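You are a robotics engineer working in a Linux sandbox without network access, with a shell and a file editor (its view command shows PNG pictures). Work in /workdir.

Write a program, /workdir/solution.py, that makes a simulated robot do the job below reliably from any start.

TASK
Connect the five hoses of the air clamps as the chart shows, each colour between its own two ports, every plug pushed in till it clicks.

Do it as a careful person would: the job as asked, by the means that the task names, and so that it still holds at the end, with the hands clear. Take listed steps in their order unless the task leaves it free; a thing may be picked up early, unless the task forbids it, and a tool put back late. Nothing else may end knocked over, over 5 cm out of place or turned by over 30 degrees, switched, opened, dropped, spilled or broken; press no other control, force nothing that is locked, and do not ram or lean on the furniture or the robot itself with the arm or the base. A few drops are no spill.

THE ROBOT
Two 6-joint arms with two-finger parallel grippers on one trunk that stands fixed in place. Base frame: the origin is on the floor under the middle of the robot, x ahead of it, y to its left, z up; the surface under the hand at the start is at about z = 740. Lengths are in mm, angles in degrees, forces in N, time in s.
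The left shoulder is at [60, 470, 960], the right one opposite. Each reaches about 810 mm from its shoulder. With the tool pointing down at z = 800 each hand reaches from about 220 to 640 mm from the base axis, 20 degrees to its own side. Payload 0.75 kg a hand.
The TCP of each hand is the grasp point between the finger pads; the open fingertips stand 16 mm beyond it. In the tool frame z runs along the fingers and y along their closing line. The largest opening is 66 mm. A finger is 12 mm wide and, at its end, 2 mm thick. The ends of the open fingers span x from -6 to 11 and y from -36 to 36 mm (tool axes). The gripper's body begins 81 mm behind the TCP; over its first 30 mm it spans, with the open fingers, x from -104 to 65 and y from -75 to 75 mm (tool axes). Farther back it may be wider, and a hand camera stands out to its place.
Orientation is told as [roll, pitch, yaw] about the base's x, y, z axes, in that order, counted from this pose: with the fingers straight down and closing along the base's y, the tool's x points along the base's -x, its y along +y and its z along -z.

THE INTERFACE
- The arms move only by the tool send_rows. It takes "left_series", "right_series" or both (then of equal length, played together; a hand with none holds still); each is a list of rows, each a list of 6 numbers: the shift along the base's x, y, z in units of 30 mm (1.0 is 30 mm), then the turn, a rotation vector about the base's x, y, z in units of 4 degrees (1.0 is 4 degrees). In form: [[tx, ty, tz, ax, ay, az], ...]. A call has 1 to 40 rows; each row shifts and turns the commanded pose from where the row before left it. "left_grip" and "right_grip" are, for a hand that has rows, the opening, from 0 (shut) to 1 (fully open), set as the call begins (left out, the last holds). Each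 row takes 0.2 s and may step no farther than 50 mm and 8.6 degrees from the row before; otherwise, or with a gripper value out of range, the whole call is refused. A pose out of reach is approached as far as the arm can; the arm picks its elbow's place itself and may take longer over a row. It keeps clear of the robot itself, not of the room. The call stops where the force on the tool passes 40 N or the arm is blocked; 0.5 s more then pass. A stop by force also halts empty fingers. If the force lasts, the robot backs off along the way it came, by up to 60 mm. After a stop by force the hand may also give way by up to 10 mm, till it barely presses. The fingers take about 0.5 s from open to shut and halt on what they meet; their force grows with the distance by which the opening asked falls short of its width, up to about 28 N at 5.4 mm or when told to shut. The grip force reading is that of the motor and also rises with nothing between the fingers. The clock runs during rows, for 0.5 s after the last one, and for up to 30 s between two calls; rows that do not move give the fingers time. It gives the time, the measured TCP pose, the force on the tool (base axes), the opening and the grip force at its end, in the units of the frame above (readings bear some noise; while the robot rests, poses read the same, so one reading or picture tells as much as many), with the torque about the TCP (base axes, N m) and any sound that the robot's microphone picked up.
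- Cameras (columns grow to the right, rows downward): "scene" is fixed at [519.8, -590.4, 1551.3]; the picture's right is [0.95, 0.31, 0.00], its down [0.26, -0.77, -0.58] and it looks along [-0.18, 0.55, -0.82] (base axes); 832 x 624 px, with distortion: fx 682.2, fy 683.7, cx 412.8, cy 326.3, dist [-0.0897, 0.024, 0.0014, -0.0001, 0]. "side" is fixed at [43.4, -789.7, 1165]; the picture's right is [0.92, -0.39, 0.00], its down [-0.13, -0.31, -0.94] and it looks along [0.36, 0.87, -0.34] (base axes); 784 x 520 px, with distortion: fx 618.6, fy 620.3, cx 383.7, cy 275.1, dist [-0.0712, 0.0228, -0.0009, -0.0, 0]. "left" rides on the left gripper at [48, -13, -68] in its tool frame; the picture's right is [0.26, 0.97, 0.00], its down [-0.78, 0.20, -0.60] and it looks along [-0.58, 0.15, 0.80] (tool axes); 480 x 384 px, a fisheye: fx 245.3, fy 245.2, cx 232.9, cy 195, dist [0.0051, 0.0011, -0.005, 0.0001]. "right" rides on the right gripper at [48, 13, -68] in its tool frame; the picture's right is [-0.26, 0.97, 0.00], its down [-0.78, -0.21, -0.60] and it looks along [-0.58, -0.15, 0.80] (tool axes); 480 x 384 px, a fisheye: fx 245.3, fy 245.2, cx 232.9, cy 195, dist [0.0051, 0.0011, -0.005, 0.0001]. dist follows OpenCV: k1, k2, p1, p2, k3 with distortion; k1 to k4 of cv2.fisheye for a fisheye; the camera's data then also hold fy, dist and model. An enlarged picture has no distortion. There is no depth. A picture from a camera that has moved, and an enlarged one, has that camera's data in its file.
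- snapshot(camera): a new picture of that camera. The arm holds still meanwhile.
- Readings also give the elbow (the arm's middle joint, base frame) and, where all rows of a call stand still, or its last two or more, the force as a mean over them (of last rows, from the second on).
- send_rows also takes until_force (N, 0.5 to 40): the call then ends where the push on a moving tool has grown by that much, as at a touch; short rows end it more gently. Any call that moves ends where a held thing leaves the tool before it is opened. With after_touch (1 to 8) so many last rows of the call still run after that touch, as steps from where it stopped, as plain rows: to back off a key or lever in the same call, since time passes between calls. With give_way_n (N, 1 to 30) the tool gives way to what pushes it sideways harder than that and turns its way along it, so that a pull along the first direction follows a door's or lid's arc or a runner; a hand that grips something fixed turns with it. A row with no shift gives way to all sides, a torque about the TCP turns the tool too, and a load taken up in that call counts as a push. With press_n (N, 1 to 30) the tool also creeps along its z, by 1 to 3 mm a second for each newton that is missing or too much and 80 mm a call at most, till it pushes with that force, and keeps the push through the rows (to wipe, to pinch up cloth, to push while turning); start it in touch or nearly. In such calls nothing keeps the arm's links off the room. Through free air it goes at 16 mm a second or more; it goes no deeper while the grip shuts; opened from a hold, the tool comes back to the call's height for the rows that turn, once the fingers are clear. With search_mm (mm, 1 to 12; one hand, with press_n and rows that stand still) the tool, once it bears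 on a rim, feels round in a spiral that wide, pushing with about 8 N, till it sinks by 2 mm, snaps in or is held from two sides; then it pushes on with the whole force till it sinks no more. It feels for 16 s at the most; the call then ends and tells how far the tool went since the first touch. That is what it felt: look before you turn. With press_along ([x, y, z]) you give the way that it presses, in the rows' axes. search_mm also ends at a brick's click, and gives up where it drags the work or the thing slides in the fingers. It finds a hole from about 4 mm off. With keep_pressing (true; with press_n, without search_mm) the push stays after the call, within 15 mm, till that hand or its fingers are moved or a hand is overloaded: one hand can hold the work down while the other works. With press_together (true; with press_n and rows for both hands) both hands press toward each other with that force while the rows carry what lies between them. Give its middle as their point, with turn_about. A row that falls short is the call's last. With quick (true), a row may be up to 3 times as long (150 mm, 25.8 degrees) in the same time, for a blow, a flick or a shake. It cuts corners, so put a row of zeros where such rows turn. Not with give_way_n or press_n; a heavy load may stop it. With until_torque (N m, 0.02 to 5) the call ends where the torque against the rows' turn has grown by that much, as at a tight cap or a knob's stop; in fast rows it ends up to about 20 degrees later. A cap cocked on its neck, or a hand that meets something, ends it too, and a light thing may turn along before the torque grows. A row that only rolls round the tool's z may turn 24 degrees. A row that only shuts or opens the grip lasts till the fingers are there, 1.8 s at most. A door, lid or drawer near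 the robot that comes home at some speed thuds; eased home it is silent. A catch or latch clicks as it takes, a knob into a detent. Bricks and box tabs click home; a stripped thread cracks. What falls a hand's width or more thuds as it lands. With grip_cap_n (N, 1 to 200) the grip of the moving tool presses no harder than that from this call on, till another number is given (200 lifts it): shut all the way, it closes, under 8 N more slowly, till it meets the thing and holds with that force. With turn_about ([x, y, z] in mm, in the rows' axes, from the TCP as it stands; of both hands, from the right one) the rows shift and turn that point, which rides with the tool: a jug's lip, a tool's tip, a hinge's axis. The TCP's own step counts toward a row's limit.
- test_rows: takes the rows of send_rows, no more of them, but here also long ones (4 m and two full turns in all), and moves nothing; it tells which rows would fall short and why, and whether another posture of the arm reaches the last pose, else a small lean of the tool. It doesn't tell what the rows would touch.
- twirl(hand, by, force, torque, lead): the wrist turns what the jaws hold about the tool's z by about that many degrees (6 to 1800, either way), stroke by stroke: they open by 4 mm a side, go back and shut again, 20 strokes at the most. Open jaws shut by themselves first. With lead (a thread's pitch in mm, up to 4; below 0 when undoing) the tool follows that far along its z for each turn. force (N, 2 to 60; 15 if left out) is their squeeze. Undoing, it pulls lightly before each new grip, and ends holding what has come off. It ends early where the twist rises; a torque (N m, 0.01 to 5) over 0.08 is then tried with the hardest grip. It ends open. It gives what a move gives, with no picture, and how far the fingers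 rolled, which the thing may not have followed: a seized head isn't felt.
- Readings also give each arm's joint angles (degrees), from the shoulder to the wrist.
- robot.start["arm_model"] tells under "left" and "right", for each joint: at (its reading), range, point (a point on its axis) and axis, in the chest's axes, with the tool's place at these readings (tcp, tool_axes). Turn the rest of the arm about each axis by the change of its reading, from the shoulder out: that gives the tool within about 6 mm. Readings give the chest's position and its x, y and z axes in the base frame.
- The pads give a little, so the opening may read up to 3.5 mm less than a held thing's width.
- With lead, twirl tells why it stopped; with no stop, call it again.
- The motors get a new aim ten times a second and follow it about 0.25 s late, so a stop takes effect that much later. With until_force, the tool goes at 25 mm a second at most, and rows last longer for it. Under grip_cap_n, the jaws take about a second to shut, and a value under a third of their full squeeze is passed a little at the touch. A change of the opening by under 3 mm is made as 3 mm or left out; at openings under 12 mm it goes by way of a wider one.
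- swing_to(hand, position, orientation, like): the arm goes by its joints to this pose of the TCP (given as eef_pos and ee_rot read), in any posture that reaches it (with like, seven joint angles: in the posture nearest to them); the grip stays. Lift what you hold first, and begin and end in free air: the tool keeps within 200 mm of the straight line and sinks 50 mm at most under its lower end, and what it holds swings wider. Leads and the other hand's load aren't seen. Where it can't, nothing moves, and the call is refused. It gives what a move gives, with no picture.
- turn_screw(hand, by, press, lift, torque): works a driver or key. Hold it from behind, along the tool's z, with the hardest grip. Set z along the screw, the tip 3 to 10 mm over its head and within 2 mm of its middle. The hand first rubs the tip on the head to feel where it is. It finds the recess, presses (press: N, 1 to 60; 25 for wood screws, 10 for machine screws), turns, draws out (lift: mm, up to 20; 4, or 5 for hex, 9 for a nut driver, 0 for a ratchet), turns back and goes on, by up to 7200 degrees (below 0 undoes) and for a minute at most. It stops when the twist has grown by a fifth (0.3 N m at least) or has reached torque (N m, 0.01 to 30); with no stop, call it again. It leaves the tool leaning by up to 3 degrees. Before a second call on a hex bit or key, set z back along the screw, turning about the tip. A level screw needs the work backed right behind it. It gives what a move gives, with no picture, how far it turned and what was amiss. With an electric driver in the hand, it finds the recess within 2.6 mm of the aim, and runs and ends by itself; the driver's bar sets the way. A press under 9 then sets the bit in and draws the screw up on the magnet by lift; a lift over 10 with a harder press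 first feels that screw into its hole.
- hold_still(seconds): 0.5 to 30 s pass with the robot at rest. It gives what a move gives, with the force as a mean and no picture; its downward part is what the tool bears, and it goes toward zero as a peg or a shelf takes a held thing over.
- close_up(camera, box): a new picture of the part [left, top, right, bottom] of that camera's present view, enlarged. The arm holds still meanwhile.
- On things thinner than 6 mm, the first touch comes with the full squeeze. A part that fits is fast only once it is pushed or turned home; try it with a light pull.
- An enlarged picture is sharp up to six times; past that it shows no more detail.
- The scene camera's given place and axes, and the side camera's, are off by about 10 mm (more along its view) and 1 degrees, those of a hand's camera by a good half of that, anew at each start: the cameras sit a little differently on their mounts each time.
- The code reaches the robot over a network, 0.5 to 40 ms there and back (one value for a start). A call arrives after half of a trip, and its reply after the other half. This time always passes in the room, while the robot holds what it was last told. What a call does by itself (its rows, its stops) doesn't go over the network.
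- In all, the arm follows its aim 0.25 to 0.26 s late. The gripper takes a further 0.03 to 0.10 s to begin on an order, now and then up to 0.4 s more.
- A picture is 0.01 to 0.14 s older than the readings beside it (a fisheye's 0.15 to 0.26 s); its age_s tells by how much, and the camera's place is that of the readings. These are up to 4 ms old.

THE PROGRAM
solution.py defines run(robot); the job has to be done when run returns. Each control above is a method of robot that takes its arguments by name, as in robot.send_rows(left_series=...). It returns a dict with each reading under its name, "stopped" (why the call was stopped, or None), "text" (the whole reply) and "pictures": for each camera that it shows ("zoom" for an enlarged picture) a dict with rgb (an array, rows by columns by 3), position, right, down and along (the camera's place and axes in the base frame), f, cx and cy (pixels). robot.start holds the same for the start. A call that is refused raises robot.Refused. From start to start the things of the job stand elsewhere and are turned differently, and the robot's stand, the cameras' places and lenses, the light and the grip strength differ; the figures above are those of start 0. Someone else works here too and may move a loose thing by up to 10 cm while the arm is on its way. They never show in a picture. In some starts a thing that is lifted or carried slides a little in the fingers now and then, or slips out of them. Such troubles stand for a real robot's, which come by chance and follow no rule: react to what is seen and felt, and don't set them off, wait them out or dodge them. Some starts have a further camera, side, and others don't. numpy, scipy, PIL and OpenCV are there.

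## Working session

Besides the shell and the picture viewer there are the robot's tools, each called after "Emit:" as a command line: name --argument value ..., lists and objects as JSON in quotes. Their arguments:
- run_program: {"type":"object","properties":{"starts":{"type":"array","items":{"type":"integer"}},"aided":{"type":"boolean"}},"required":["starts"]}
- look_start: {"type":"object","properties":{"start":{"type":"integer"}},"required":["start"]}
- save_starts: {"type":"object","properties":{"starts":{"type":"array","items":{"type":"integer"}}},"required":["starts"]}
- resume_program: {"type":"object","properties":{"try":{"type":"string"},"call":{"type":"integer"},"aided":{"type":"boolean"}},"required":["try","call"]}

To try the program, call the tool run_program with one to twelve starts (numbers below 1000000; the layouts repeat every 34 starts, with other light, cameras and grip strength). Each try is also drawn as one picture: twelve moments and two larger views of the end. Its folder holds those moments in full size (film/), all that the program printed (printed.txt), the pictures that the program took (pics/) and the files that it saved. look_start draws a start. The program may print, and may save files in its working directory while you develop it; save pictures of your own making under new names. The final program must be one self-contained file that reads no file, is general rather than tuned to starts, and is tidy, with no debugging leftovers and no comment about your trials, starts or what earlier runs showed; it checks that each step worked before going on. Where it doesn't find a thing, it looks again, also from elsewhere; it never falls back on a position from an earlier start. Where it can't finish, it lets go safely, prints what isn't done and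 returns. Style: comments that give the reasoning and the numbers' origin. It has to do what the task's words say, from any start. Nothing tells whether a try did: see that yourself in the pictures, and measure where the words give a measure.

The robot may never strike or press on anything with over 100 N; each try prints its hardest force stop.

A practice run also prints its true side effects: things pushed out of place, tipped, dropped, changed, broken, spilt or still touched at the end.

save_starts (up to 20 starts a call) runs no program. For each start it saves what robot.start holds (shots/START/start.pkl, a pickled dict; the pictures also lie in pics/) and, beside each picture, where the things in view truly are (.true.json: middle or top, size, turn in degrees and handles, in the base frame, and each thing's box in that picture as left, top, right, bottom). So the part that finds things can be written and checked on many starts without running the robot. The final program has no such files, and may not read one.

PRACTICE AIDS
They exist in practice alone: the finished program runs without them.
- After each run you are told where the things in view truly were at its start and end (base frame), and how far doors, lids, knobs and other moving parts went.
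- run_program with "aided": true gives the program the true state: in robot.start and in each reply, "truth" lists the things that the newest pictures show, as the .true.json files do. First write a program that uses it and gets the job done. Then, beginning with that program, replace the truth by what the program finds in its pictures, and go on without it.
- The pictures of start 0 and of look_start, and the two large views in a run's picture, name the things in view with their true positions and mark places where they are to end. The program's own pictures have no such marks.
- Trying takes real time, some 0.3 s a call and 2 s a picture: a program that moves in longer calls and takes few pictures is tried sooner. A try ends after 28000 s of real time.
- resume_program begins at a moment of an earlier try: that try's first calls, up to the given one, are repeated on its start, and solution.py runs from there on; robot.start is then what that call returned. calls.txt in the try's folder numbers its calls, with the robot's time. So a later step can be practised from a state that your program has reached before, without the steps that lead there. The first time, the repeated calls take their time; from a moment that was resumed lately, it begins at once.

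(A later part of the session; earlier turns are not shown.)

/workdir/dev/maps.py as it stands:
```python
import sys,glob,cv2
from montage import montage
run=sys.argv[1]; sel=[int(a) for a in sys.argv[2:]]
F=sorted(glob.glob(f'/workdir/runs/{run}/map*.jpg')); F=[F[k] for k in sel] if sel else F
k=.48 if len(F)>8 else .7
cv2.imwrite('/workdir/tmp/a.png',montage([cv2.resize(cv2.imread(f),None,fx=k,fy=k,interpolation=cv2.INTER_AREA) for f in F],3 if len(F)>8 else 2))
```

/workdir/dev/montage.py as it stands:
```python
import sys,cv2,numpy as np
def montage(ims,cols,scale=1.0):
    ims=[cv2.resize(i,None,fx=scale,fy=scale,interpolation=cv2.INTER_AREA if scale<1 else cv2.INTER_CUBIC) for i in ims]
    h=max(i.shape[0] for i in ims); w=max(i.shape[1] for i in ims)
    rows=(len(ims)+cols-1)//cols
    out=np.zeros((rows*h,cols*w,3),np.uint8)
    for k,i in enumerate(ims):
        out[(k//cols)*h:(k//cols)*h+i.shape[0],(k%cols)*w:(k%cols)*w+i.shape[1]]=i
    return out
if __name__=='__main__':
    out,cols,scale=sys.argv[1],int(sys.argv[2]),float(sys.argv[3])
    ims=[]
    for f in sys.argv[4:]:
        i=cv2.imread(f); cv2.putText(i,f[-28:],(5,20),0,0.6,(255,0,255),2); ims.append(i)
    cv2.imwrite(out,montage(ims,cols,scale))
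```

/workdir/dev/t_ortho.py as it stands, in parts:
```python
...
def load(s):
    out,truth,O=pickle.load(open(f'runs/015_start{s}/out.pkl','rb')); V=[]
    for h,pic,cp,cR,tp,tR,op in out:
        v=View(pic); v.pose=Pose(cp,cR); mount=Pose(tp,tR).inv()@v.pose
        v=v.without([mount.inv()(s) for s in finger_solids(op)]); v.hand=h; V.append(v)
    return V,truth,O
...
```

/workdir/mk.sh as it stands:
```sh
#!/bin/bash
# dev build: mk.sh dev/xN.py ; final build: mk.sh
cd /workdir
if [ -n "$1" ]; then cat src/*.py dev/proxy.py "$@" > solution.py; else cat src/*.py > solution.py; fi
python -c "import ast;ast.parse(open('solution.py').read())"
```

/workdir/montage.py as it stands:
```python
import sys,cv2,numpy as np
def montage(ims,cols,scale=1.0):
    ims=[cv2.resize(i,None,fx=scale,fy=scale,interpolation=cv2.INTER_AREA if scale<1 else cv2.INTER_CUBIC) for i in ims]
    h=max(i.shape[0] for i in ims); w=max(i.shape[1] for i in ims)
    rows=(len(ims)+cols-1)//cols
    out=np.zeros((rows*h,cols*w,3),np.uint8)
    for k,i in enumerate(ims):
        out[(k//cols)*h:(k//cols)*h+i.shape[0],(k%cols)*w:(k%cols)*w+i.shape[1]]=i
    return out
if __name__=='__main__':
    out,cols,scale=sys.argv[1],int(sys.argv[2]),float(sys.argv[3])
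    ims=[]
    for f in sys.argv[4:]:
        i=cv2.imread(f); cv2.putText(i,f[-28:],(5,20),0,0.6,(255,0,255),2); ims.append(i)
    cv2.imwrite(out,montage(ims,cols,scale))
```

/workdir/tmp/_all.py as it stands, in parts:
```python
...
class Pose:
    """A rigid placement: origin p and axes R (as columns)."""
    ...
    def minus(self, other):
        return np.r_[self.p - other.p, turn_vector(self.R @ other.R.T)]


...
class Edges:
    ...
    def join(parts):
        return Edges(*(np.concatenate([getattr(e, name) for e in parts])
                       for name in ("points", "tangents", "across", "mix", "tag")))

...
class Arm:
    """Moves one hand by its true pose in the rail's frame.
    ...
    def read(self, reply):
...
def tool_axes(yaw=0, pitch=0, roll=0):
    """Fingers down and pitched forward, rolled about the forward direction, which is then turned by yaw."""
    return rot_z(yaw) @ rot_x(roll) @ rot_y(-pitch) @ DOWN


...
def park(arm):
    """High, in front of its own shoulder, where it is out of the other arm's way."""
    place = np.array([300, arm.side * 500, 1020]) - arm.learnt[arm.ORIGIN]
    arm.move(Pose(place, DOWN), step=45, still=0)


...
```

View /workdir/tmp/a.png

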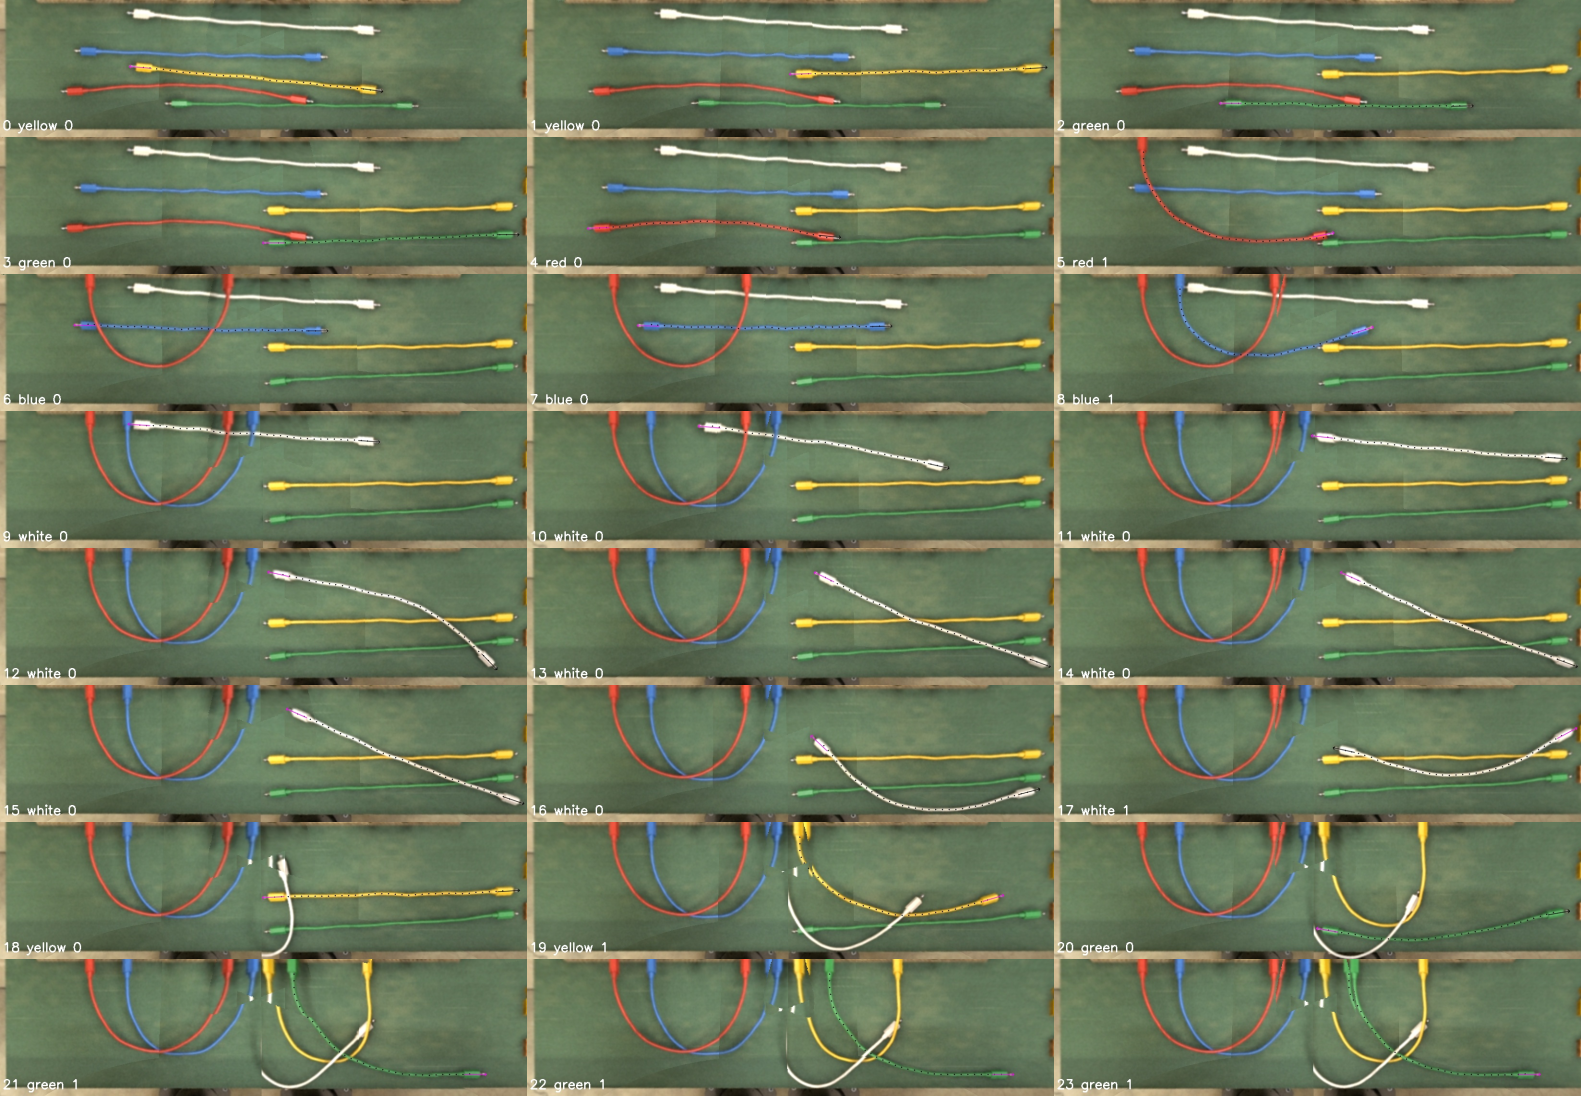

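```bash
cd /workdir && sed -n '/^MAP 20 /,/^MAP 24 /p' runs/019_start5/dev.txt | grep -v "stage" | cut -c1-150; echo; for s in 1 12; do echo START $s; grep -B26 "slipped" runs/019_start$s/dev.txt | grep -v "stage\|push [048] \|hover\| at " | cut -c1-260; done
```

```text
MAP 20 green 0 [[-205.0, -18.0], [-168.0, -519.0]] calls 557
CONNECT green -92 right [-207.4   -35.41] 81 pitch 10 lean 0 cost 1.4
   hover [14.02  0.96  0.  ] cover 0.00 -18
   at [ 0.35  0.34  4.45 -0.03 -0.05  0.19]
   opening 15.6
   held 0.61 [  0.62   0.4   -0.23 -19.45  -2.85   1.61] 0.73 14.3
   sight True True
   near [-3.24  0.95 -0.15]
   push 0 [0.8  0.99 0.9 ] F[-8.6 -7.4  1. ] M[ 0.   -0.07 -0.1 ] o14.3
   push 0 [2.14 0.63 0.01] F[-9.4 -7.4  3.7] M[ 0.05 -0.16 -0.09] o14.1
   push 4 [ 4.13  0.83 -0.37] F[-15.6  -9.8   2.9] M[ 0.15 -0.06 -0.05] o13.9
   push 4 [ 4.61  0.99 -0.63] F[-16.3 -10.    4.2] M[ 0.1  -0.09 -0.16] o14.1
   push 8 [ 7.77  0.98 -0.65] F[-14.9  -5.8   1.7] M[ 0.04  0.18 -0.1 ] o14.1
   push 8 [ 7.97  1.13 -0.65] F[-21.7 -11.    4. ] M[ 0.17 -0.08 -0.12] o14.1
   push 12 [ 8.65  1.38 -0.72] F[-25.4 -11.    6. ] M[-0.02  0.24 -0.1 ] o14.1
   push 16 [ 9.4   1.42 -0.91] F[-32.3 -13.8   3.2] M[ 0.38  0.21 -0.15] o14.1
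   push 18 [ 9.8   1.52 -0.81] F[-29.9  -9.4   4.1] M[-0.09  0.67 -0.23] o14.1
   push 20 [14.67  1.34 -0.33] F[-26.5  -5.9   4.1] M[ 0.    0.67 -0.12] o13.9 ## heard: snap
   RESULT right [  0 -92   0] force 20 clicked True
MAP 21 green 1 [None, [-220.0, -457.0]] calls 595
CONNECT green -300 right [-220.5 -439. ] -90 pitch 20 lean 0 cost 0.7
   hover [13.36 -3.73  0.  ] cover 0.00 -18
   at [ 4.38 -1.61 64.41  0.08  0.02 -0.17]
   opening 0.0
TROUBLE the fingers missed the green plug
MAP 22 green 1 [None, [-222.0, -458.0]] calls 613
CONNECT green -300 right [-221.5  -439.75] -90 pitch 20 lean 0 cost 0.7
   hover [13.1  -2.55  0.  ] cover 0.00 -18
   at [ 0.94 -4.54 70.1   0.02  0.09  0.17]
   opening 0.0
TROUBLE the fingers missed the green plug
MAP 23 green 1 [None, [-222.0, -457.0]] calls 631
DRAG green 1 right hose [-221.4  -341.14] -> [-165. -267.] lean 0 cost 2.8
   hover hose -3.5 0.79
   at [-0.93 -0.64 13.08  0.04 -0.02 -0.24]
   opening 0.0
TROUBLE the fingers missed the green hose
MAP 24 green 1 [None, [-222.0, -456.0]] calls 649

START 1
   opening 15.9
   held 0.88 [ 0.56 -0.24 -0.83 -1.46 -3.14  0.42] 0.58 15.9
   sight True True
   near [-2.12  0.54  0.25]
   RESULT right [  0 -46   0] force 20 clicked False
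   held 0.83 [-1.97  0.06 -0.75 -3.2  -0.85  1.07] 0.63 15.9
   sight False True
   near [-15.7    8.49   7.37]
   RESULT right [  0 -46   0] force 0 clicked False
TROUBLE the hose slipped from the fingers
START 12
   RESULT left [  0 185   0] force 26 clicked False
   held 0.78 [ -0.7    0.11  -0.8  -30.5    2.97  -0.53] 0.73 14.0
   sight True True
   near [9.4  0.58 3.24]
   RESULT left [  0 185   0] force 26 clicked False
TROUBLE the hose slipped from the fingers
```

```bash
cd /workdir && for s in 1 3 12; do echo START $s; grep -B42 "slipped" runs/019_start$s/dev.txt | grep "push\|shove\|near\|RESULT" | tail -17 | cut -c1-125; done; python - <<'EOF'
import pickle
L=pickle.load(open('runs/019_start5/log.pkl','rb'))
import collections
c=collections.Counter()
for n,kw,r in L:
    for l in r['text'].split('\n'):
        if not l.startswith(('t:','left','right','chest','heard')): c[l[:230]]+=1
for l,k in c.most_common(8): print(k,l)
EOF
```

```text
START 1
   push 16 [12.87  0.68 -1.3 ] F[-25.3  -6.9   2.8] M[-0.17  0.46 -0.18] o13.8 ## heard: snap ## stops so far: 2, the hardest
   RESULT right [0 0 0] force 18 clicked True
   near [-2.12  0.54  0.25]
   push 0 [ 0.91 -0.72  0.46] F[-11.3  -9.    1.1] M[-0.02 -0.03 -0.01] o15.9 ## stops so far: 2, the hardest at 40 N
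   push 0 [3.3  0.06 0.68] F[-12.9  -9.5   2.3] M[ 0.05 -0.14 -0.07] o15.9 ## stops so far: 2, the hardest at 40 N
   push 0 [4.38 0.09 0.62] F[-15.  -10.4   2.9] M[ 0.03 -0.15 -0.07] o15.9 ## stops so far: 2, the hardest at 40 N
   push 4 [5.63 0.1  0.64] F[-11.1  -4.6   3.4] M[-0.15  0.31 -0.02] o15.9 ## stops so far: 2, the hardest at 40 N
   push 8 [8.09 0.4  0.28] F[-23.5 -10.9   2.1] M[ 0.19 -0.03 -0.03] o15.9 ## stops so far: 2, the hardest at 40 N
   push 8 [8.36 0.4  0.3 ] F[-26.3 -12.9   3.9] M[ 0.16 -0.15 -0.06] o15.9 ## stops so far: 2, the hardest at 40 N
   push 12 [8.86 0.67 0.06] F[-20.1  -5.8   3.1] M[-0.31  0.35 -0.05] o15.9 ## stops so far: 2, the hardest at 40 N
   push 16 [10.29  0.62 -0.24] F[-34.6 -13.6   4. ] M[ 0.14  0.01 -0.05] o15.9 ## stops so far: 2, the hardest at 40 N
   push 18 [10.8   0.7  -0.33] F[-32.8  -8.5   4.4] M[-0.33  0.26 -0.14] o15.9 ## stops so far: 2, the hardest at 40 N
   push 20 [10.79  0.15 -0.12] F[-4.5 -4.3 -0.4] M[ 0.12 -0.04  0.07] o15.9 ## stops so far: 3, the hardest at 40 N ## stoppe
   shove [13.96  0.16  0.96] F[ 1.  -1.  -0.8] M[ 0.15 -0.05  0.09] o15.9 ## stops so far: 4, the hardest at 40 N ## stopped 
   RESULT right [  0 -46   0] force 20 clicked False
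   near [-15.7    8.49   7.37]
   RESULT right [  0 -46   0] force 0 clicked False
START 3
   push 18 [12.98  1.35 -0.43] F[-30.7 -15.2   1. ] M[-0.17  0.49 -0.21] o15.9 ## heard: snap
   RESULT right [0 0 0] force 18 clicked True
   near [-3.56  0.1  -0.24]
   push 0 [-0.89 -0.91 -0.79] F[-9.2 -9.7  2. ] M[-0.04 -0.01 -0.09] o15.9
   push 0 [ 2.2   0.27 -0.56] F[-10.1 -10.6   1.9] M[ 0.08 -0.07  0.01] o15.9
   push 0 [ 3.59 -0.38  0.  ] F[-12.9 -12.5   2.6] M[ 0.1  -0.18 -0.04] o15.9
   push 4 [ 5.48  0.16 -0.1 ] F[-14.3 -10.6   3.9] M[-0.22  0.05 -0.07] o15.9
   push 4 [ 7.24  0.04 -0.09] F[-16.3 -11.    3.7] M[-0.19  0.08 -0.14] o15.9
   push 4 [ 8.17  0.26 -0.06] F[-19.1 -13.7   5.1] M[ 0.1  -0.18 -0.07] o15.9
   push 8 [ 8.97  0.46 -0.28] F[-24.  -14.7   3.9] M[ 0.16  0.   -0.17] o15.9
   push 12 [ 9.48  0.73 -0.38] F[-25.4 -12.    3.8] M[-0.11  0.27 -0.13] o15.9
   push 16 [10.    1.24 -0.4 ] F[-30.1 -13.3   4.5] M[-0.19  0.39 -0.1 ] o15.9
   push 18 [10.81 -0.28 -0.38] F[-3.7 -4.6  2.5] M[ 0.07 -0.18 -0.02] o15.9 ## stops so far: 1, the hardest at 40 N ## stoppe
   shove [14.1  -0.53  1.14] F[-3.5 -4.6  1.8] M[ 0.09 -0.12 -0.02] o15.9 ## stops so far: 2, the hardest at 40 N ## stopped 
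   RESULT right [  0 -46   0] force 18 clicked False
   near [-2.31  6.01  9.75]
   RESULT right [  0 -46   0] force 0 clicked False
START 12
   push 20 [ 9.75  0.6  -0.16] F[-29.    6.    3.4] M[0.34 0.37 0.13] o14.0 ## stops so far: 2, the hardest at 40 N
   push 22 [10.05  0.63 -0.06] F[-29.7   7.4   3.1] M[0.34 0.54 0.17] o14.0 ## stops so far: 2, the hardest at 40 N
   push 24 [10.56  0.57 -0.05] F[-34.1   8.2   2.2] M[0.33 0.61 0.21] o14.0 ## stops so far: 2, the hardest at 40 N
   shove [13.03  0.8   0.3 ] F[-39.5   7.3  -1.2] M[0.35 0.66 0.17] o13.7 ## stops so far: 2, the hardest at 40 N
   RESULT left [  0 185   0] force 26 clicked False
   near [9.4  0.58 3.24]
   push 0 [8.66 0.63 3.33] F[-3.8  6.4 -2.1] M[-0.29 -0.3  -0.15] o13.7 ## stops so far: 5, the hardest at 40 N
   push 4 [8.6  0.59 3.14] F[-5.2  3.1 -2.1] M[-0.13 -0.14 -0.01] o13.7 ## stops so far: 5, the hardest at 40 N
   push 8 [8.61 0.64 3.05] F[-7.2  0.3 -1. ] M[0.02 0.21 0.13] o13.7 ## stops so far: 5, the hardest at 40 N
   push 12 [8.6  0.63 2.84] F[-8.9 -1.3 -0.3] M[0.12 0.22 0.2 ] o13.7 ## stops so far: 5, the hardest at 40 N
   push 16 [8.76 0.63 2.81] F[-10.1  -5.2  -0.7] M[0.23 0.52 0.01] o13.7 ## stops so far: 5, the hardest at 40 N
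   push 18 [8.74 0.38 2.8 ] F[-19.2   2.6  -1.1] M[0.23 0.15 0.09] o13.7 ## stops so far: 5, the hardest at 40 N
   push 20 [8.86 0.33 2.61] F[-15.6  -2.5   0.6] M[0.39 0.55 0.14] o13.7 ## stops so far: 5, the hardest at 40 N
   push 22 [8.87 0.37 2.53] F[-25.    5.1  -1.8] M[ 0.05  0.15 -0.07] o13.7 ## stops so far: 5, the hardest at 40 N
   push 24 [8.87 0.37 2.53] F[-22.6  -0.5  -1.3] M[0.48 0.52 0.03] o13.7 ## stops so far: 5, the hardest at 40 N
   shove [11.78  0.54  3.31] F[-25.2  -0.3  -2.1] M[0.32 0.71 0.25] o14.3 ## stops so far: 5, the hardest at 40 N
   RESULT left [  0 185   0] force 26 clicked False
```

```bash
cd /workdir && python - <<'EOF'
import pickle,numpy as np
for s,h,n in ((1,'right',4),(12,'left',3)):
    L=pickle.load(open(f'runs/019_start{s}/log.pkl','rb'))
    i=next(i for i,(_,kw,r) in enumerate(L) if f'stops so far: {n},' in r['text'])
    print('START',s)
    for _,kw,r in L[i-(2 if s==1 else 3):i+7]:
        print(r['t'],len(kw[h+'_series']),np.round(np.sum(kw[h+'_series'],0)*[30,30,30,4,4,4],1),r[h+'_eef_pos'],r[h+'_wrist_force'],r[h+'_opening'],r.get('heard'),'|',(r['stopped'] or '')[:200])
L=pickle.load(open('runs/019_start5/log.pkl','rb'))
import collections
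c=collections.Counter(r.get('heard') for s in range(1,13) for _,_,r in pickle.load(open(f'runs/019_start{s}/log.pkl','rb'))); print(c)
EOF
```

```text
START 1
549.8 3 [ 5.5 -4.   2.1  0.1 -0.5 -0.3] [533.8, -130.9, 791.6] [-32.8, -8.5, 4.4] 15.9 None | 
550.9 3 [ 4.3 -3.9  2.   0.1 -0.5 -0.3] [533.8, -131.4, 791.8] [-4.5, -4.3, -0.4] 15.9 None | stopped in row 3 (right hand): the force on the tool passed its limit at 40 N (the readings are from after the stop); the commanded pose is now the measured one
552.4 4 [ 75.8 -55.3  41.5   2.1  -8.5  -5.2] [536.9, -131.4, 792.7] [1.0, -1.0, -0.8] 15.9 None | stopped in row 4 (right hand): the force on the tool passed its limit at 40 N (the readings are from after the stop); the commanded pose is now the measured one
553.7 4 [ 5.7  4.4 16.9  1.2 -1.6  0.1] [536.8, -131.3, 792.7] [5.1, 3.4, -8.8] 15.9 None | 
555.1 7 [-37.2   2.2   3.    0.5   0.1  -0.4] [535.0, -131.8, 794.2] [-9.2, -6.7, -2.7] 15.9 None | stopped in row 4 (right hand): the force on the tool passed its limit at 40 N (the readings are from after the stop); the commanded pose is now the measured one
557.5 8 [-22.3   4.9  12.4   0.1   2.1  -1.2] [534.8, -131.9, 794.2] [-3.4, -1.7, -3.2] 16.1 None | stopped in row 6 (right hand): the force on the tool passed its limit at 40 N (the readings are from after the stop); the commanded pose is now the measured one
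559.3 6 [-16.1   5.   12.7  -0.6   2.2  -0.3] [534.3, -132.3, 794.5] [27.4, 15.2, -23.1] 16.1 None | 
561.5 6 [-12.4   1.  -13.7  -2.2   3.5   0. ] [509.4, -123.5, 800.5] [0.7, 1.1, 0.3] 0.0 None | stopped in row 6 (right hand): the held thing left the tool; the commanded pose is now the measured one
562.9 4 [ 3.5  2.9 10.   0.8 -1.   0. ] [510.3, -122.9, 801.2] [0.8, 1.4, -3.1] 0.0 None | 
START 12
414.8 3 [ 4.2  3.1  2.  -0.1 -0.4  0.2] [481.8, 141.3, 799.3] [-34.1, 8.2, 2.2] 14.0 None | 
415.7 2 [11.8  9.4  5.9 -0.3 -1.3  0.7] [484.1, 141.5, 799.4] [-39.5, 7.3, -1.2] 13.7 None | 
417.0 4 [-63.8 -43.7 -23.7   2.    5.4  -4.9] [484.4, 140.6, 799.7] [10.5, -9.2, -3.1] 13.7 None | 
418.3 7 [-38.   -3.    2.4  -1.2   0.8   0.8] [482.3, 140.8, 800.8] [-3.2, 3.3, -1.5] 14.0 None | stopped in row 4 (left hand): the force on the tool passed its limit at 40 N (the readings are from after the stop); the commanded pose is now the measured one
420.9 9 [-22.7  -6.3  12.2  -0.7  -1.9   1.1] [480.8, 140.1, 801.8] [-3.1, 5.0, -3.4] 14.0 None | stopped in row 8 (left hand): the force on the tool passed its limit at 40 N (the readings are from after the stop); the commanded pose is now the measured one
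422.6 6 [-16.2  -4.8  11.1  -0.    0.4   0.9] [480.4, 139.8, 802.1] [-0.4, 1.2, -3.2] 14.0 None | stopped in row 6 (left hand): the force on the tool passed its limit at 40 N (the readings are from after the stop); the commanded pose is now the measured one
424.1 5 [-11.7  -4.5  11.1   0.7   0.8  -0.5] [479.7, 140.2, 802.8] [17.2, -9.2, -19.0] 13.7 None | 
425.2 3 [  8.8   2.5 -11.2   1.7   1.6   0.7] [479.8, 140.1, 804.0] [-3.8, 6.4, -2.1] 13.7 None | 
426.3 3 [ 7.5  5.   3.6 -0.3 -0.8  0.5] [479.8, 140.2, 803.9] [-5.2, 3.1, -2.1] 13.7 None | 
427.4 3 [ 8.1  5.2  3.6 -0.2 -0.8  0.5] [479.8, 140.3, 803.8] [-7.2, 0.3, -1.0] 13.7 None | 
Counter({None: 6118, 'snap': 119, 'thud': 1})
```

```bash
cd /workdir && grep -n " 55[0-5]\.[0-9] s" runs/019_start1/calls.txt; cat > dev/x11.py <<'EOF'
def experiment(robot):
    r=robot.hold_still(seconds=1); print(r.get('heard'))
    for h in ('right',):
        v=robot.close_up(camera=h,box=[130,100,350,300]); 
EOF
./mk.sh dev/x11.py
```

```text
367:367 550.9 s send_rows
368:368 552.4 s send_rows
369:369 553.7 s send_rows
370:370 555.1 s send_rows
371:371 555.1 s close_up
372:372 555.7 s snapshot
```

Emit:
resume_program --try "019_start1" --call 369

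```text
start 1: the program ran to its end; ended at 555 s after 2 calls; force stops 3, the hardest at 40 N; side effects: ac yellow hose a is still touched; picture: runs/020_start1/film.png
truly, at the start (base frame, mm): green air hose middle [352.0, -187.0, 744.0]; green hose plug middle [328.0, 48.0, 747.0], turned -41.0 degrees; green hose plug middle [375.0, -422.0, 747.0], turned 26.0 degrees; red air hose middle [368.0, -33.0, 744.0]; red hose plug middle [343.0, 202.0, 747.0], turned -30.0 degrees; red hose plug middle [392.0, -268.0, 747.0], turned -83.0 degrees; yellow air hose middle [438.0, -173.0, 744.0]; yellow hose plug middle [432.0, 63.0, 747.0], turned 157.0 degrees; yellow hose plug middle [444.0, -409.0, 747.0], turned 155.0 degrees; blue air hose middle [459.0, -73.0, 744.0]; blue hose plug middle [441.0, 162.0, 747.0], turned -44.0 degrees; blue hose plug middle [477.0, -308.0, 747.0], turned -28.0 degrees; white air hose middle [518.0, -41.0, 744.0]; white hose plug middle [501.0, 195.0, 747.0], turned -43.0 degrees; white hose plug middle [535.0, -276.0, 747.0], turned 25.0 degrees; hose chart middle [743.0, -85.0, 963.0], turned -90.0 degrees
truly, at the end (base frame, mm): green air hose middle [361.0, -358.0, 744.0]; green hose plug middle [344.0, -122.0, 747.0], turned 63.0 degrees; green hose plug middle [374.0, -593.0, 747.0], turned 78.0 degrees; red air hose middle [430.0, 134.0, 767.0]; red hose plug middle [540.0, 265.0, 780.0], turned -41.0 degrees; red hose plug middle [539.0, 7.0, 780.0], turned 92.0 degrees; yellow air hose middle [404.0, -275.0, 755.0]; yellow hose plug middle [536.0, -131.0, 781.0], turned -164.0 degrees; yellow hose plug middle [400.0, -498.0, 748.0], turned -167.0 degrees; blue air hose middle [426.0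, 80.0, 764.0]; blue hose plug middle [540.0, 195.0, 780.0], turned -86.0 degrees; blue hose plug middle [540.0, -39.0, 780.0], turned -91.0 degrees; white air hose middle [421.0, 6.0, 760.0]; white hose plug middle [540.0, 100.0, 780.0], turned 90.0 degrees; white hose plug middle [539.0, -85.0, 779.0], turned 93.0 degrees; hose chart middle [743.0, -85.0, 963.0], turned -90.0 degrees
None
```

```bash
cd /workdir && cat > dev/tr.py <<'EOF'
import sys,glob,re,numpy as np
for d in sorted(glob.glob(f'/workdir/runs/{sys.argv[1]}_start*'),key=lambda d:int(d.split('start')[1])):
    L=open(d+'/dev.txt').read().split('\n'); act=''; notes=[]; m=''; n=0
    for l in L:
        w=l.split()
        if not w: continue
        if w[0]=='MAP': m=w[1]; notes=[]; act=''
        if w[0] in('DRAG','CONNECT'): act=re.sub(r'\s+',' ',re.sub(r'(\d)\.\d*',r'\1',l))
        if w[0]=='at': notes.append('at'+str(np.array(l[l.index('[')+1:l.index(']')].split(),float)[:3].round().astype(int)))
        if w[0]=='opening': notes.append('o'+w[1])
        if w[0]=='hover' and 'cover' in w and float(w[-2])>.05: notes.append('cover'+w[-2])
        if w[0]=='stage': notes.append(w[2]+('!' if w[-1]!='None' else '')); last=l
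        if w[0]=='TROUBLE' and n<int(sys.argv[2]): n+=1; print(d.split('start')[1],'m'+m,act,' '.join(notes),'=>',' '.join(w[2:5]),re.sub(r'\s+',' ',last[last.index('['):last.index(']')+1]) if 'caught' in l else '')
EOF
python dev/tr.py 019 8; python - <<'EOF'
import pickle
L=pickle.load(open('/workdir/runs/019_start5/log.pkl','rb'))
for _,kw,r in L:
    if abs(r['right_eef_pos'][0]-235)<12 and abs(r['right_eef_pos'][1]+474)<25 and r['right_eef_pos'][2]<850 and kw.get('grip_cap_n'): print(r['text'][:900]); break
EOF
```

```text
1 m8 DRAG white 0 left hose [-42 140 ] -> [-120 21] lean 15 cost 4 at[ 0 -1  0] o5.2 1.5 17.1 => hose caught on [-9.5 15.3 3.5]
1 m11 CONNECT yellow -46 right [-125 -41] 95 pitch 20 lean 0 cost 0 at[0 0 0] o15.9 1.2 1.5 1.7 2.5 => hose slipped from 
1 m13 DRAG yellow 0 right plug [-100 -421] -> [-120 -507] lean 0 cost 0 at[-1  1  1] o15.9 4.9 3.5 18.2 => hose caught on [-6.2 10.6 2.3]
1 m14 DRAG yellow 0 right plug [-107 -441] -> [-105 -507] lean 0 cost 0 at[ 1 -1  0] o15.9 4.0 16.5 => hose caught on [-7.2 8.4 1.9]
1 m15 DRAG yellow 0 right hose [-145 -250] -> [-135 -303] lean 0 cost 4 at[1 1 2] o5.5 5.5 22.6 => hose caught on [ 9.8 14.1 -2.7]
1 m16 DRAG yellow 0 right plug [-134 -444] -> [-105 -507] lean 0 cost 0 at[0 1 0] o15.9 2.1 14.4 => hose caught on [-7. 6.6 1.4]
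3 m8 CONNECT blue 46 left [-192 -80] -79 pitch 20 lean 0 cost 1 cover0.15 at[ 0 -2  4] o16.1 15.2 => hose caught on [ 3.1 -7.6 -5. ]
3 m9 CONNECT blue 46 left [-195 -76] -84 pitch 20 lean 0 cost 1 cover0.06 at[ 1 -2  4] o15.9 15.9 => hose caught on [ 0.6 -1. -5.4]
3 m14 CONNECT yellow -46 right [-49 -44 ] 78 pitch 20 lean 0 cost 1 at[1 0 1] o15.9 0.6 2.8 2.0 => hose slipped from 
3 m15 DRAG yellow 0 right plug [-131 -431] -> [-150 -507] lean 0 cost 1 at[2 1 3] o15.9 12.1 20.8 => hose caught on [ 8.7 14.4 -4.3]
3 m16 DRAG yellow 0 right plug [-136 -453] -> [-165 -507] lean 0 cost 1 at[-1  0  0] o15.9 1.5 21.9 => hose caught on [ 9.3 15.2 -4.1]
3 m17 DRAG yellow 0 right hose [-132 -357 ] -> [-180 -411] lean 0 cost 4 at[0 1 1] o5.5 4.4 32.4 => hose caught on [12.4 22.7 -1.6]
3 m18 DRAG yellow 0 right plug [-160 -457] -> [-210 -507] lean 0 cost 2 at[ 0 -1  0] o15.9 2.1 27.1 => hose caught on [12.9 20.7 -4. ]
5 m13 DRAG white 0 right hose [ -87 -166 ] -> [-165 -159] lean 30 cost 19 at[-1  0  1] o0.0 => fingers missed the 
5 m14 DRAG white 0 right hose [ -75 -147] -> [-165 -135] lean 30 cost 20 at[1 1 1] o0.0 => fingers missed the 
5 m21 CONNECT green -300 right [-220 -439 ] -90 pitch 20 lean 0 cost 0 at[ 4 -2 64] o0.0 => fingers missed the 
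5 m22 CONNECT green -300 right [-221 -439] -90 pitch 20 lean 0 cost 0 at[ 1 -5 70] o0.0 => fingers missed the 
5 m23 DRAG green 1 right hose [-221 -341] -> [-165 -267] lean 0 cost 2 at[-1 -1 13] o0.0 => fingers missed the 
5 m24 DRAG green 1 right hose [-220 -316 ] -> [-165 -267] lean 0 cost 2 at[ 0  0 13] o0.2 => fingers missed the 
5 m25 DRAG green 1 right hose [-220 -369] -> [-165 -279] lean 0 cost 3 at[-1 -1 13] o0.0 => fingers missed the 
5 m26 DRAG green 1 right hose [-219 -298] -> [-150 -267] lean 0 cost 3 at[-1 -1 12] o0.0 => fingers missed the 
6 m6 CONNECT blue 280 left [-61 329] 83 pitch 20 lean 0 cost 0  => is no room 
6 m7 CONNECT blue 280 left [-60 333] 85 pitch 20 lean 0 cost 1  => is no room 
6 m11 DRAG white 0 left hose [-38 -17] -> [-120 -99] lean 15 cost 8 at[-2  1  1] o0.0 => fingers missed the 
6 m12 DRAG white 0 left hose [-41 88] -> [-105 -27] lean 0 cost 8 at[  0 -15  13] o0.0 => fingers missed the 
8 m4 CONNECT red 350 left [-208 318 ] 95 pitch 20 lean 0 cost 0 at[-1  0 15] o0.0 => fingers missed the 
8 m5 CONNECT red 350 left [-208 317] 94 pitch 20 lean 0 cost 0 at[ 0  1 15] o0.0 => fingers missed the 
8 m9 CONNECT blue 280 left [-24 330] 89 pitch 20 lean -15 cost 3  => is no room 
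8 m12 CONNECT blue 46 right [-124 -117] -100 pitch 20 lean 0 cost 1 at[ 1 -1  4] o14.3 15.9 => hose caught on [ 1.3 1.6 -5.8]
8 m13 CONNECT blue 46 right [-119 -117] -99 pitch 20 lean 0 cost 1 at[1 0 4] o15.0 14.2 => hose caught on [ 0.8 -0.9 -5.9]
9 m6 DRAG blue 0 left hose [-41 246] -> [-120 45] lean 0 cost 4 at[1 1 1] o5.6 7.1 3.4 1.2 37.2 => hose caught on [-4.7 17.1 3.2]
11 m5 CONNECT red 92 right [-173 -42 ] -96 pitch 20 lean 0 cost 1 at[1 1 2] o5.6 => fingers missed the 
11 m10 CONNECT white 185 left [-191 173] 113 pitch 20 lean 15 cost 2 at[ 1 -1  4] o13.9 15.3 => hose caught on [ 0.8 -0.9 -4.7]
12 m8 CONNECT white 185 left [-37 233] 83 pitch 20 lean -15 cost 2 cover0.07 at[ 0 -1  0] o14.0 1.0 2.2 1.2 => hose slipped from 
12 m9 CONNECT white 185 left [-10 184] 1 pitch 40 lean 0 cost 2  => white plug is 
12 m10 CONNECT white 185 left [-10 178] -1 pitch 40 lean 0 cost 2  => white plug is 
12 m11 DRAG white 0 right plug [ -26 -178] -> [ -75 -279] lean 15 cost 2 at[0 0 1] o14.0 4.8 2.3 21.3 => hose caught on [ 8.3 15.6 -4.9]
12 m12 DRAG white 0 right plug [ -31 -199] -> [ -75 -303] lean 15 cost 2 at[ 1 -1  1] o14.0 6.3 9.5 39.5 => hose caught on [ 9.1 25.5 -4.8]
12 m13 DRAG white 0 right plug [ -32 -229] -> [ -75 -315] lean 15 cost 3 at[0 0 1] o14.0 3.5 15.6 => hose caught on [ 7.6 11.6 -4. ]
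12 m14 DRAG white 0 right hose [ -48 -173] -> [ -75 -267] lean 0 cost 5 at[0 1 1] o5.0 5.2 21.1 => hose caught on [ 8.1 15.1 -3.2]
12 m15 DRAG white 0 right hose [ -62 -153] -> [ -75 -243] lean 0 cost 6 at[0 0 1] o5.3 2.6 19.9 => hose caught on [ 8. 14.9 -3.7]
t: 909.9
left_eef_pos: [291.2, 496.3, 1019.8]
left_ee_rot: [-2.0, 2.6, -1.2]
left_wrist_force: [-1.7, -1.0, 0.1]
left_mean force: [-1.81, -1.37, -0.99]
left_moment: [0.04, 0.04, 0.1]
left_opening: 66.0
left_finger_force: 0.0
left_joint angles: [-7.8, -21.5, 0.0, 119.5, 1.6, 84.9, -9.2]
left_elbow: [6.0, 463.0, 1261.0]
right_eef_pos: [232.5, -473.1, 822.4]
right_ee_rot: [-0.3, -19.9, -93.3]
right_wrist_force: [2.0, -0.2, 3.7]
right_mean force: [1.79, -0.1, 3.52]
right_moment: [-0.03, 0.12, 0.0]
right_opening: 0.0
right_finger_force: 22.4
right_joint angles: [19.9, -5.7, 0.0, 153.5, -26.6, 43.8, 134.5]
right_elbow: [87.9, -459.9, 1264.1]
right joints allow a turn about the tool's z of: [0.0, 0.0]
chest position: [0.2, 0.1, 959.9]
chest axes: [[1.0, 0.0, 0.0], [0.0, 1.0, 0.0], [0.0, 0.0, 1.0]]
```

```bash
cd /workdir && python dev/maps.py 019_start5 29 30 31 32 33 34 35 36 37 38 46 50 && sed -n '/^MAP 29 /,/^MAP 38 /p' runs/019_start5/dev.txt | grep "DRAG\|TROU" | cut -c1-100; python - <<'EOF'
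import pickle,numpy as np
for s,h,p in ((3,'left',(311,-115)),(8,'right',(329,-202))):
    L=pickle.load(open(f'runs/019_start{s}/log.pkl','rb'))
    i=next(i for i,(_,kw,r) in enumerate(L) if kw.get('grip_cap_n') and h+'_series' in kw and np.linalg.norm(np.subtract(r[h+'_eef_pos'][:2],p))<25)
    for _,kw,r in L[i-4:i+3]:
        print(s,r['t'],len(kw[h+'_series']),np.round(np.sum(kw[h+'_series'],0)*[30,30,30,4,4,4],1),r[h+'_eef_pos'],r[h+'_ee_rot'],np.round(r[h+'_joint angles']).astype(int),r[h+'_wrist_force'],r['stopped'])
EOF
```

```text
DRAG white 0 right hose [-150.31 -192.5 ] -> [-210.  129.] lean 0 cost 7.9
DRAG white 0 right hose [-233.14   36.66] -> [-105. -171.] lean 0 cost 4.9
TROUBLE the fingers missed the white hose
DRAG white 0 right hose [-213.28   28.12] -> [ -90. -183.] lean 0 cost 5.7
TROUBLE the hose caught on something
DRAG white 0 right hose [-199.3   -15.42] -> [ -60. -171.] lean 0 cost 8.2
TROUBLE the hose caught on something
DRAG white 0 right hose [-223.65  -44.84] -> [ -60. -159.] lean 0 cost 7.2
TROUBLE the fingers missed the white hose
DRAG white 0 right hose [-202.43  -54.77] -> [ -60. -183.] lean 0 cost 8.2
TROUBLE the hose caught on something
DRAG white 0 right hose [-218.73  -66.05] -> [ -60. -183.] lean 0 cost 7.6
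DRAG white 0 left hose [-218.21 -100.97] -> [-60. 225.] lean -15 cost 7.1
TROUBLE the hose caught on something
TROUBLE the fingers missed the green plug
3 361.8 3 [ -2.8   1.5 -43.9   0.1   0.1  -1.7] [306.1, -111.8, 786.3] [-0.3, -19.5, -79.1] [ 66  57   0  52   6  52 -17] [-0.4, -0.2, 2.4] None
3 363.7 7 [  7.1  -1.4 -22.8  -0.6  -0.3   0.4] [308.0, -114.2, 762.9] [-0.5, -19.8, -79.1] [ 65  60   0  51   7  50 -17] [-6.9, 13.9, 6.8] None
3 364.6 2 [-5.9  0.2  8.1 -0.1 -0.4 -0. ] [307.1, -113.4, 763.1] [-0.2, -20.1, -79.3] [ 66  59   0  52   6  49 -17] [6.8, -13.3, -1.4] None
3 365.5 2 [ -1.5   3.9 -18.1   1.8   0.8   0.1] [306.8, -112.9, 762.6] [0.1, -19.4, -79.4] [ 66  60   0  52   6  50 -17] [-4.6, 10.4, 9.0] None
3 367.4 6 [0. 0. 0. 0. 0. 0.] [306.0, -113.5, 762.6] [0.0, -19.4, -79.4] [ 66  60   0  52   6  50 -17] [-4.7, 10.8, 10.4] None
3 368.7 3 [ 1.1 -2.9 65.7 -1.5 -0.6  0.1] [303.9, -107.3, 796.4] [-0.6, -17.9, -79.0] [ 66  56   0  52   6  55 -16] [3.1, -7.6, -5.0] None
3 370.0 4 [ -0.9  -5.1 -50.9  -0.3  -0.3  -0.8] [306.6, -113.5, 764.0] [0.1, -19.2, -79.2] [ 66  60   0  51   6  51 -16] [-5.1, 14.3, 4.6] None
8 469.4 4 [ -3.9  -4.8 -44.4  -0.4  -0.    0.9] [321.9, -204.0, 781.5] [0.7, -19.0, -102.4] [ 50  33   0 101 -10  63 159] [1.5, 0.9, 2.5] None
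8 471.1 6 [ -1.    0.9 -24.1   0.2  -0.1   0.3] [321.5, -203.9, 762.2] [0.9, -19.2, -102.3] [ 51  36   0 101 -11  60 160] [-1.0, -1.8, 12.2] None
8 472.0 2 [-1.5  1.3 -5.   0.6  0.5  0.5] [321.5, -203.9, 762.0] [1.0, -19.1, -102.2] [ 51  36   0 101 -11  60 159] [-1.9, -0.8, 21.0] None
8 472.9 2 [-0.6  0.8 -4.6  0.4  0.2 -0. ] [321.7, -204.0, 761.5] [1.1, -18.7, -102.2] [ 50  35   0 102 -11  60 159] [-2.1, -3.0, 28.8] None
8 474.9 6 [0. 0. 0. 0. 0. 0.] [326.1, -204.8, 761.6] [1.3, -18.1, -102.4] [ 50  35   0 102 -11  59 159] [-1.0, -5.5, 28.4] None
8 476.0 3 [ 5.4  6.5 58.6  1.8 -1.3  0.5] [320.1, -199.8, 795.3] [0.4, -17.3, -101.5] [ 50  30   0 102  -9  63 157] [1.3, 1.6, -5.8] None
8 477.4 4 [  7.8  -9.6 -42.7  -1.9  -0.4  -1.5] [326.1, -205.0, 762.9] [1.5, -18.1, -102.4] [ 50  35   0 102 -11  59 159] [-2.8, -1.5, 4.7] None
```

View /workdir/tmp/a.png

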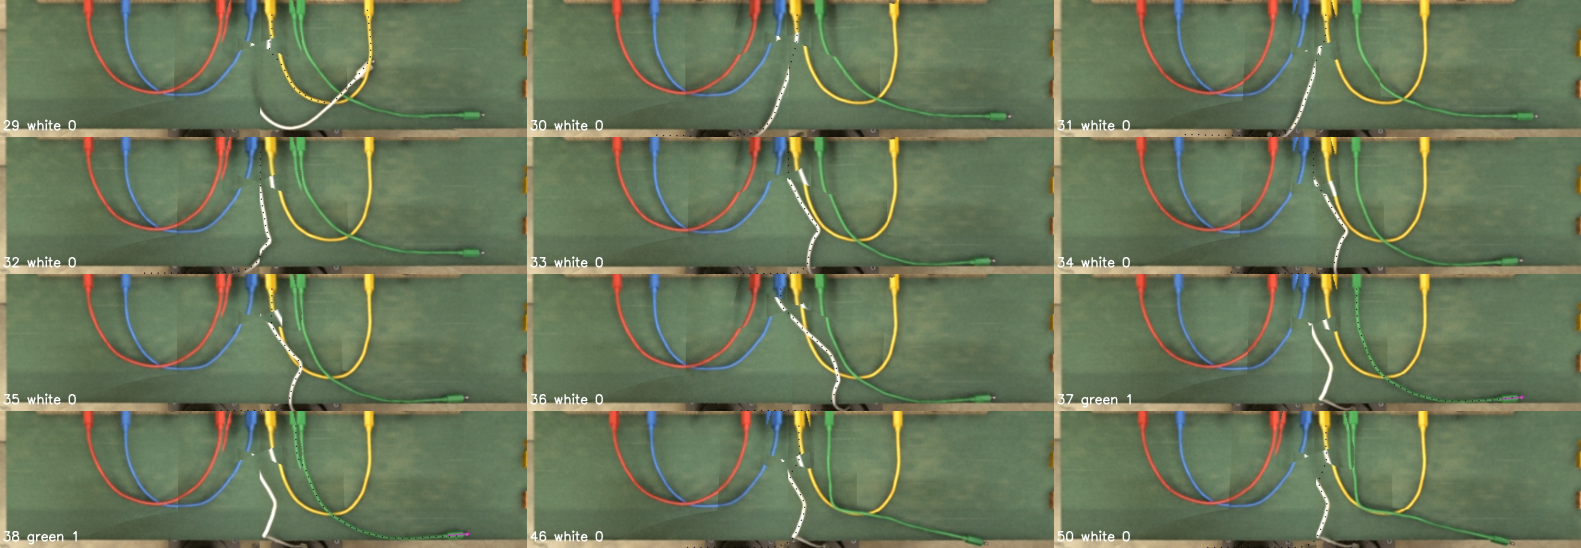

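```bash
cd /workdir && cat > dev/x12.py <<'EOF'
def experiment(robot):
    a=Arm(robot,'right'); b=Arm(robot,'left'); park(b); park(a); out=[]; k=0
    for yaw,pitch,lean in ((-90,20,0),(90,20,0),(-90,20,-15),(-90,20,15),(0,20,0),(150,20,0),(-150,20,0)):
        for y in (-620,-545,-470,-395,-320,-200,-50):
            for x in (210,230,250,270,290):
                top=Pose([x,y,904],tool_axes(yaw,pitch,lean)); mid=Pose([330,y,950],tool_axes(yaw/2,pitch,lean))
                u=[30,30,30,4,4,4]
                rows=[(mid.minus(a.command)/u).tolist(),(top.minus(mid)/u).tolist()]+[[0,0,-4/30,0,0,0]]*38
                r=robot.test_rows(right_series=rows); out.append((yaw,pitch,lean,x,y,{k:v for k,v in r.items() if k!='pictures'}))
    pickle.dump(out,open('data.pkl','wb'))
EOF
./mk.sh dev/x12.py
```

```text
(no output)
```

Emit:
run_program --starts '[5]'

```text
start 5: the program ran to its end; ended at 6 s after 247 calls; force stops 0; side effects: none; picture: runs/021_start5/film.png
truly, at the start (base frame, mm): green air hose middle [253.0, -100.0, 744.0]; green hose plug middle [256.0, 136.0, 747.0], turned -140.0 degrees; green hose plug middle [251.0, -336.0, 747.0], turned -17.0 degrees; red air hose middle [288.0, 116.0, 745.0]; red hose plug middle [281.0, 351.0, 747.0], turned 3.0 degrees; red hose plug middle [264.0, -118.0, 748.0], turned 171.0 degrees; yellow air hose middle [309.0, -26.0, 744.0]; yellow hose plug middle [331.0, 209.0, 747.0], turned 70.0 degrees; yellow hose plug middle [286.0, -261.0, 747.0], turned 107.0 degrees; blue air hose middle [359.0, 87.0, 744.0]; blue hose plug middle [364.0, 323.0, 747.0], turned -50.0 degrees; blue hose plug middle [353.0, -148.0, 747.0], turned -33.0 degrees; white air hose middle [425.0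, -21.0, 744.0]; white hose plug middle [441.0, 214.0, 747.0], turned -51.0 degrees; white hose plug middle [409.0, -256.0, 747.0], turned 17.0 degrees; hose chart middle [643.0, -35.0, 963.0], turned -90.0 degrees
truly, at the end (base frame, mm): green air hose middle [253.0, -100.0, 744.0]; green hose plug middle [256.0, 136.0, 747.0], turned -140.0 degrees; green hose plug middle [251.0, -336.0, 747.0], turned -17.0 degrees; red air hose middle [288.0, 116.0, 745.0]; red hose plug middle [281.0, 351.0, 747.0], turned 3.0 degrees; red hose plug middle [264.0, -118.0, 748.0], turned 171.0 degrees; yellow air hose middle [309.0, -26.0, 744.0]; yellow hose plug middle [331.0, 209.0, 747.0], turned 70.0 degrees; yellow hose plug middle [286.0, -261.0, 747.0], turned 107.0 degrees; blue air hose middle [359.0, 87.0, 744.0]; blue hose plug middle [364.0, 323.0, 747.0], turned -50.0 degrees; blue hose plug middle [353.0, -148.0, 747.0], turned -33.0 degrees; white air hose middle [425.0, -21.0, 744.0]; white hose plug middle [441.0, 214.0, 747.0], turned -51.0 degrees; white hose plug middle [409.0, -256.0, 747.0], turned 17.0 degrees; wooden riser middle [285.0, -640.0, 746.0], turned -90.0 degrees
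```

```bash
cd /workdir && python - <<'EOF'
import pickle,re,collections
D=pickle.load(open('runs/021_start5/data.pkl','rb'))
print(D[0][5].keys()); c=collections.Counter(re.sub(r'-?[\d.]+','#',d[5]['text'])[:260] for d in D)
for t,k in c.most_common(6): print(k,repr(t))
print(next(d[5]['text'] for d in D if d[:5]==(-90,20,0,230,-470))[:600])
EOF
```

```text
dict_keys(['stopped', 'text', 'right hand would fall short'])
106 'every row is in reach'
13 "right hand would fall short: row #, #, #, #, # (row #: the arm would meet the robot's body; short by # mm and # degrees; no clear posture reaches the last pose from here; it does with the tool turned by [#, #, #] degrees about the base axes)"
13 'right hand would fall short: row #, #, #, #, #, #, #, #, #, #, #, #, #, #, #, #, #, #, #, #, #, #, #, #, #, #, #, #, #, #, #, #, #, #, #, #, #, #, # (row #: joint # at its end (# is at the shoulder); short by # mm and # degrees; another posture of the arm reac'
10 "right hand would fall short: row #, #, #, #, #, #, #, #, #, #, #, #, #, #, #, #, #, #, #, #, #, #, #, #, #, # (row #: the arm would meet the robot's body; short by # mm and # degrees; no clear posture reaches the last pose from here)"
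9 "right hand would fall short: row #, #, #, #, #, #, #, #, #, #, #, #, #, #, #, # (row #: the arm would meet the robot's body; short by # mm and # degrees; no clear posture reaches the last pose from here; it does with the tool turned by [#, #, #] degrees about "
9 'right hand would fall short: row #, #, #, #, #, #, #, #, #, #, #, #, #, #, #, #, #, #, #, #, #, #, #, #, #, #, #, #, #, #, #, #, #, #, #, #, #, #, # (row #: joint # at its end (# is at the shoulder); short by # mm and # degrees; no clear posture reaches the la'
right hand would fall short: row 21, 22, 23, 24, 25, 26, 27, 28, 29, 30, 31, 32, 33, 34, 35, 36, 37, 38, 39, 40 (row 21: the arm would meet the robot's body; short by 4.0 mm and 0.0 degrees; no clear posture reaches the last pose from here; it does with the tool turned by [0.0, 14.0, -5.0] degrees about the base axes)
```

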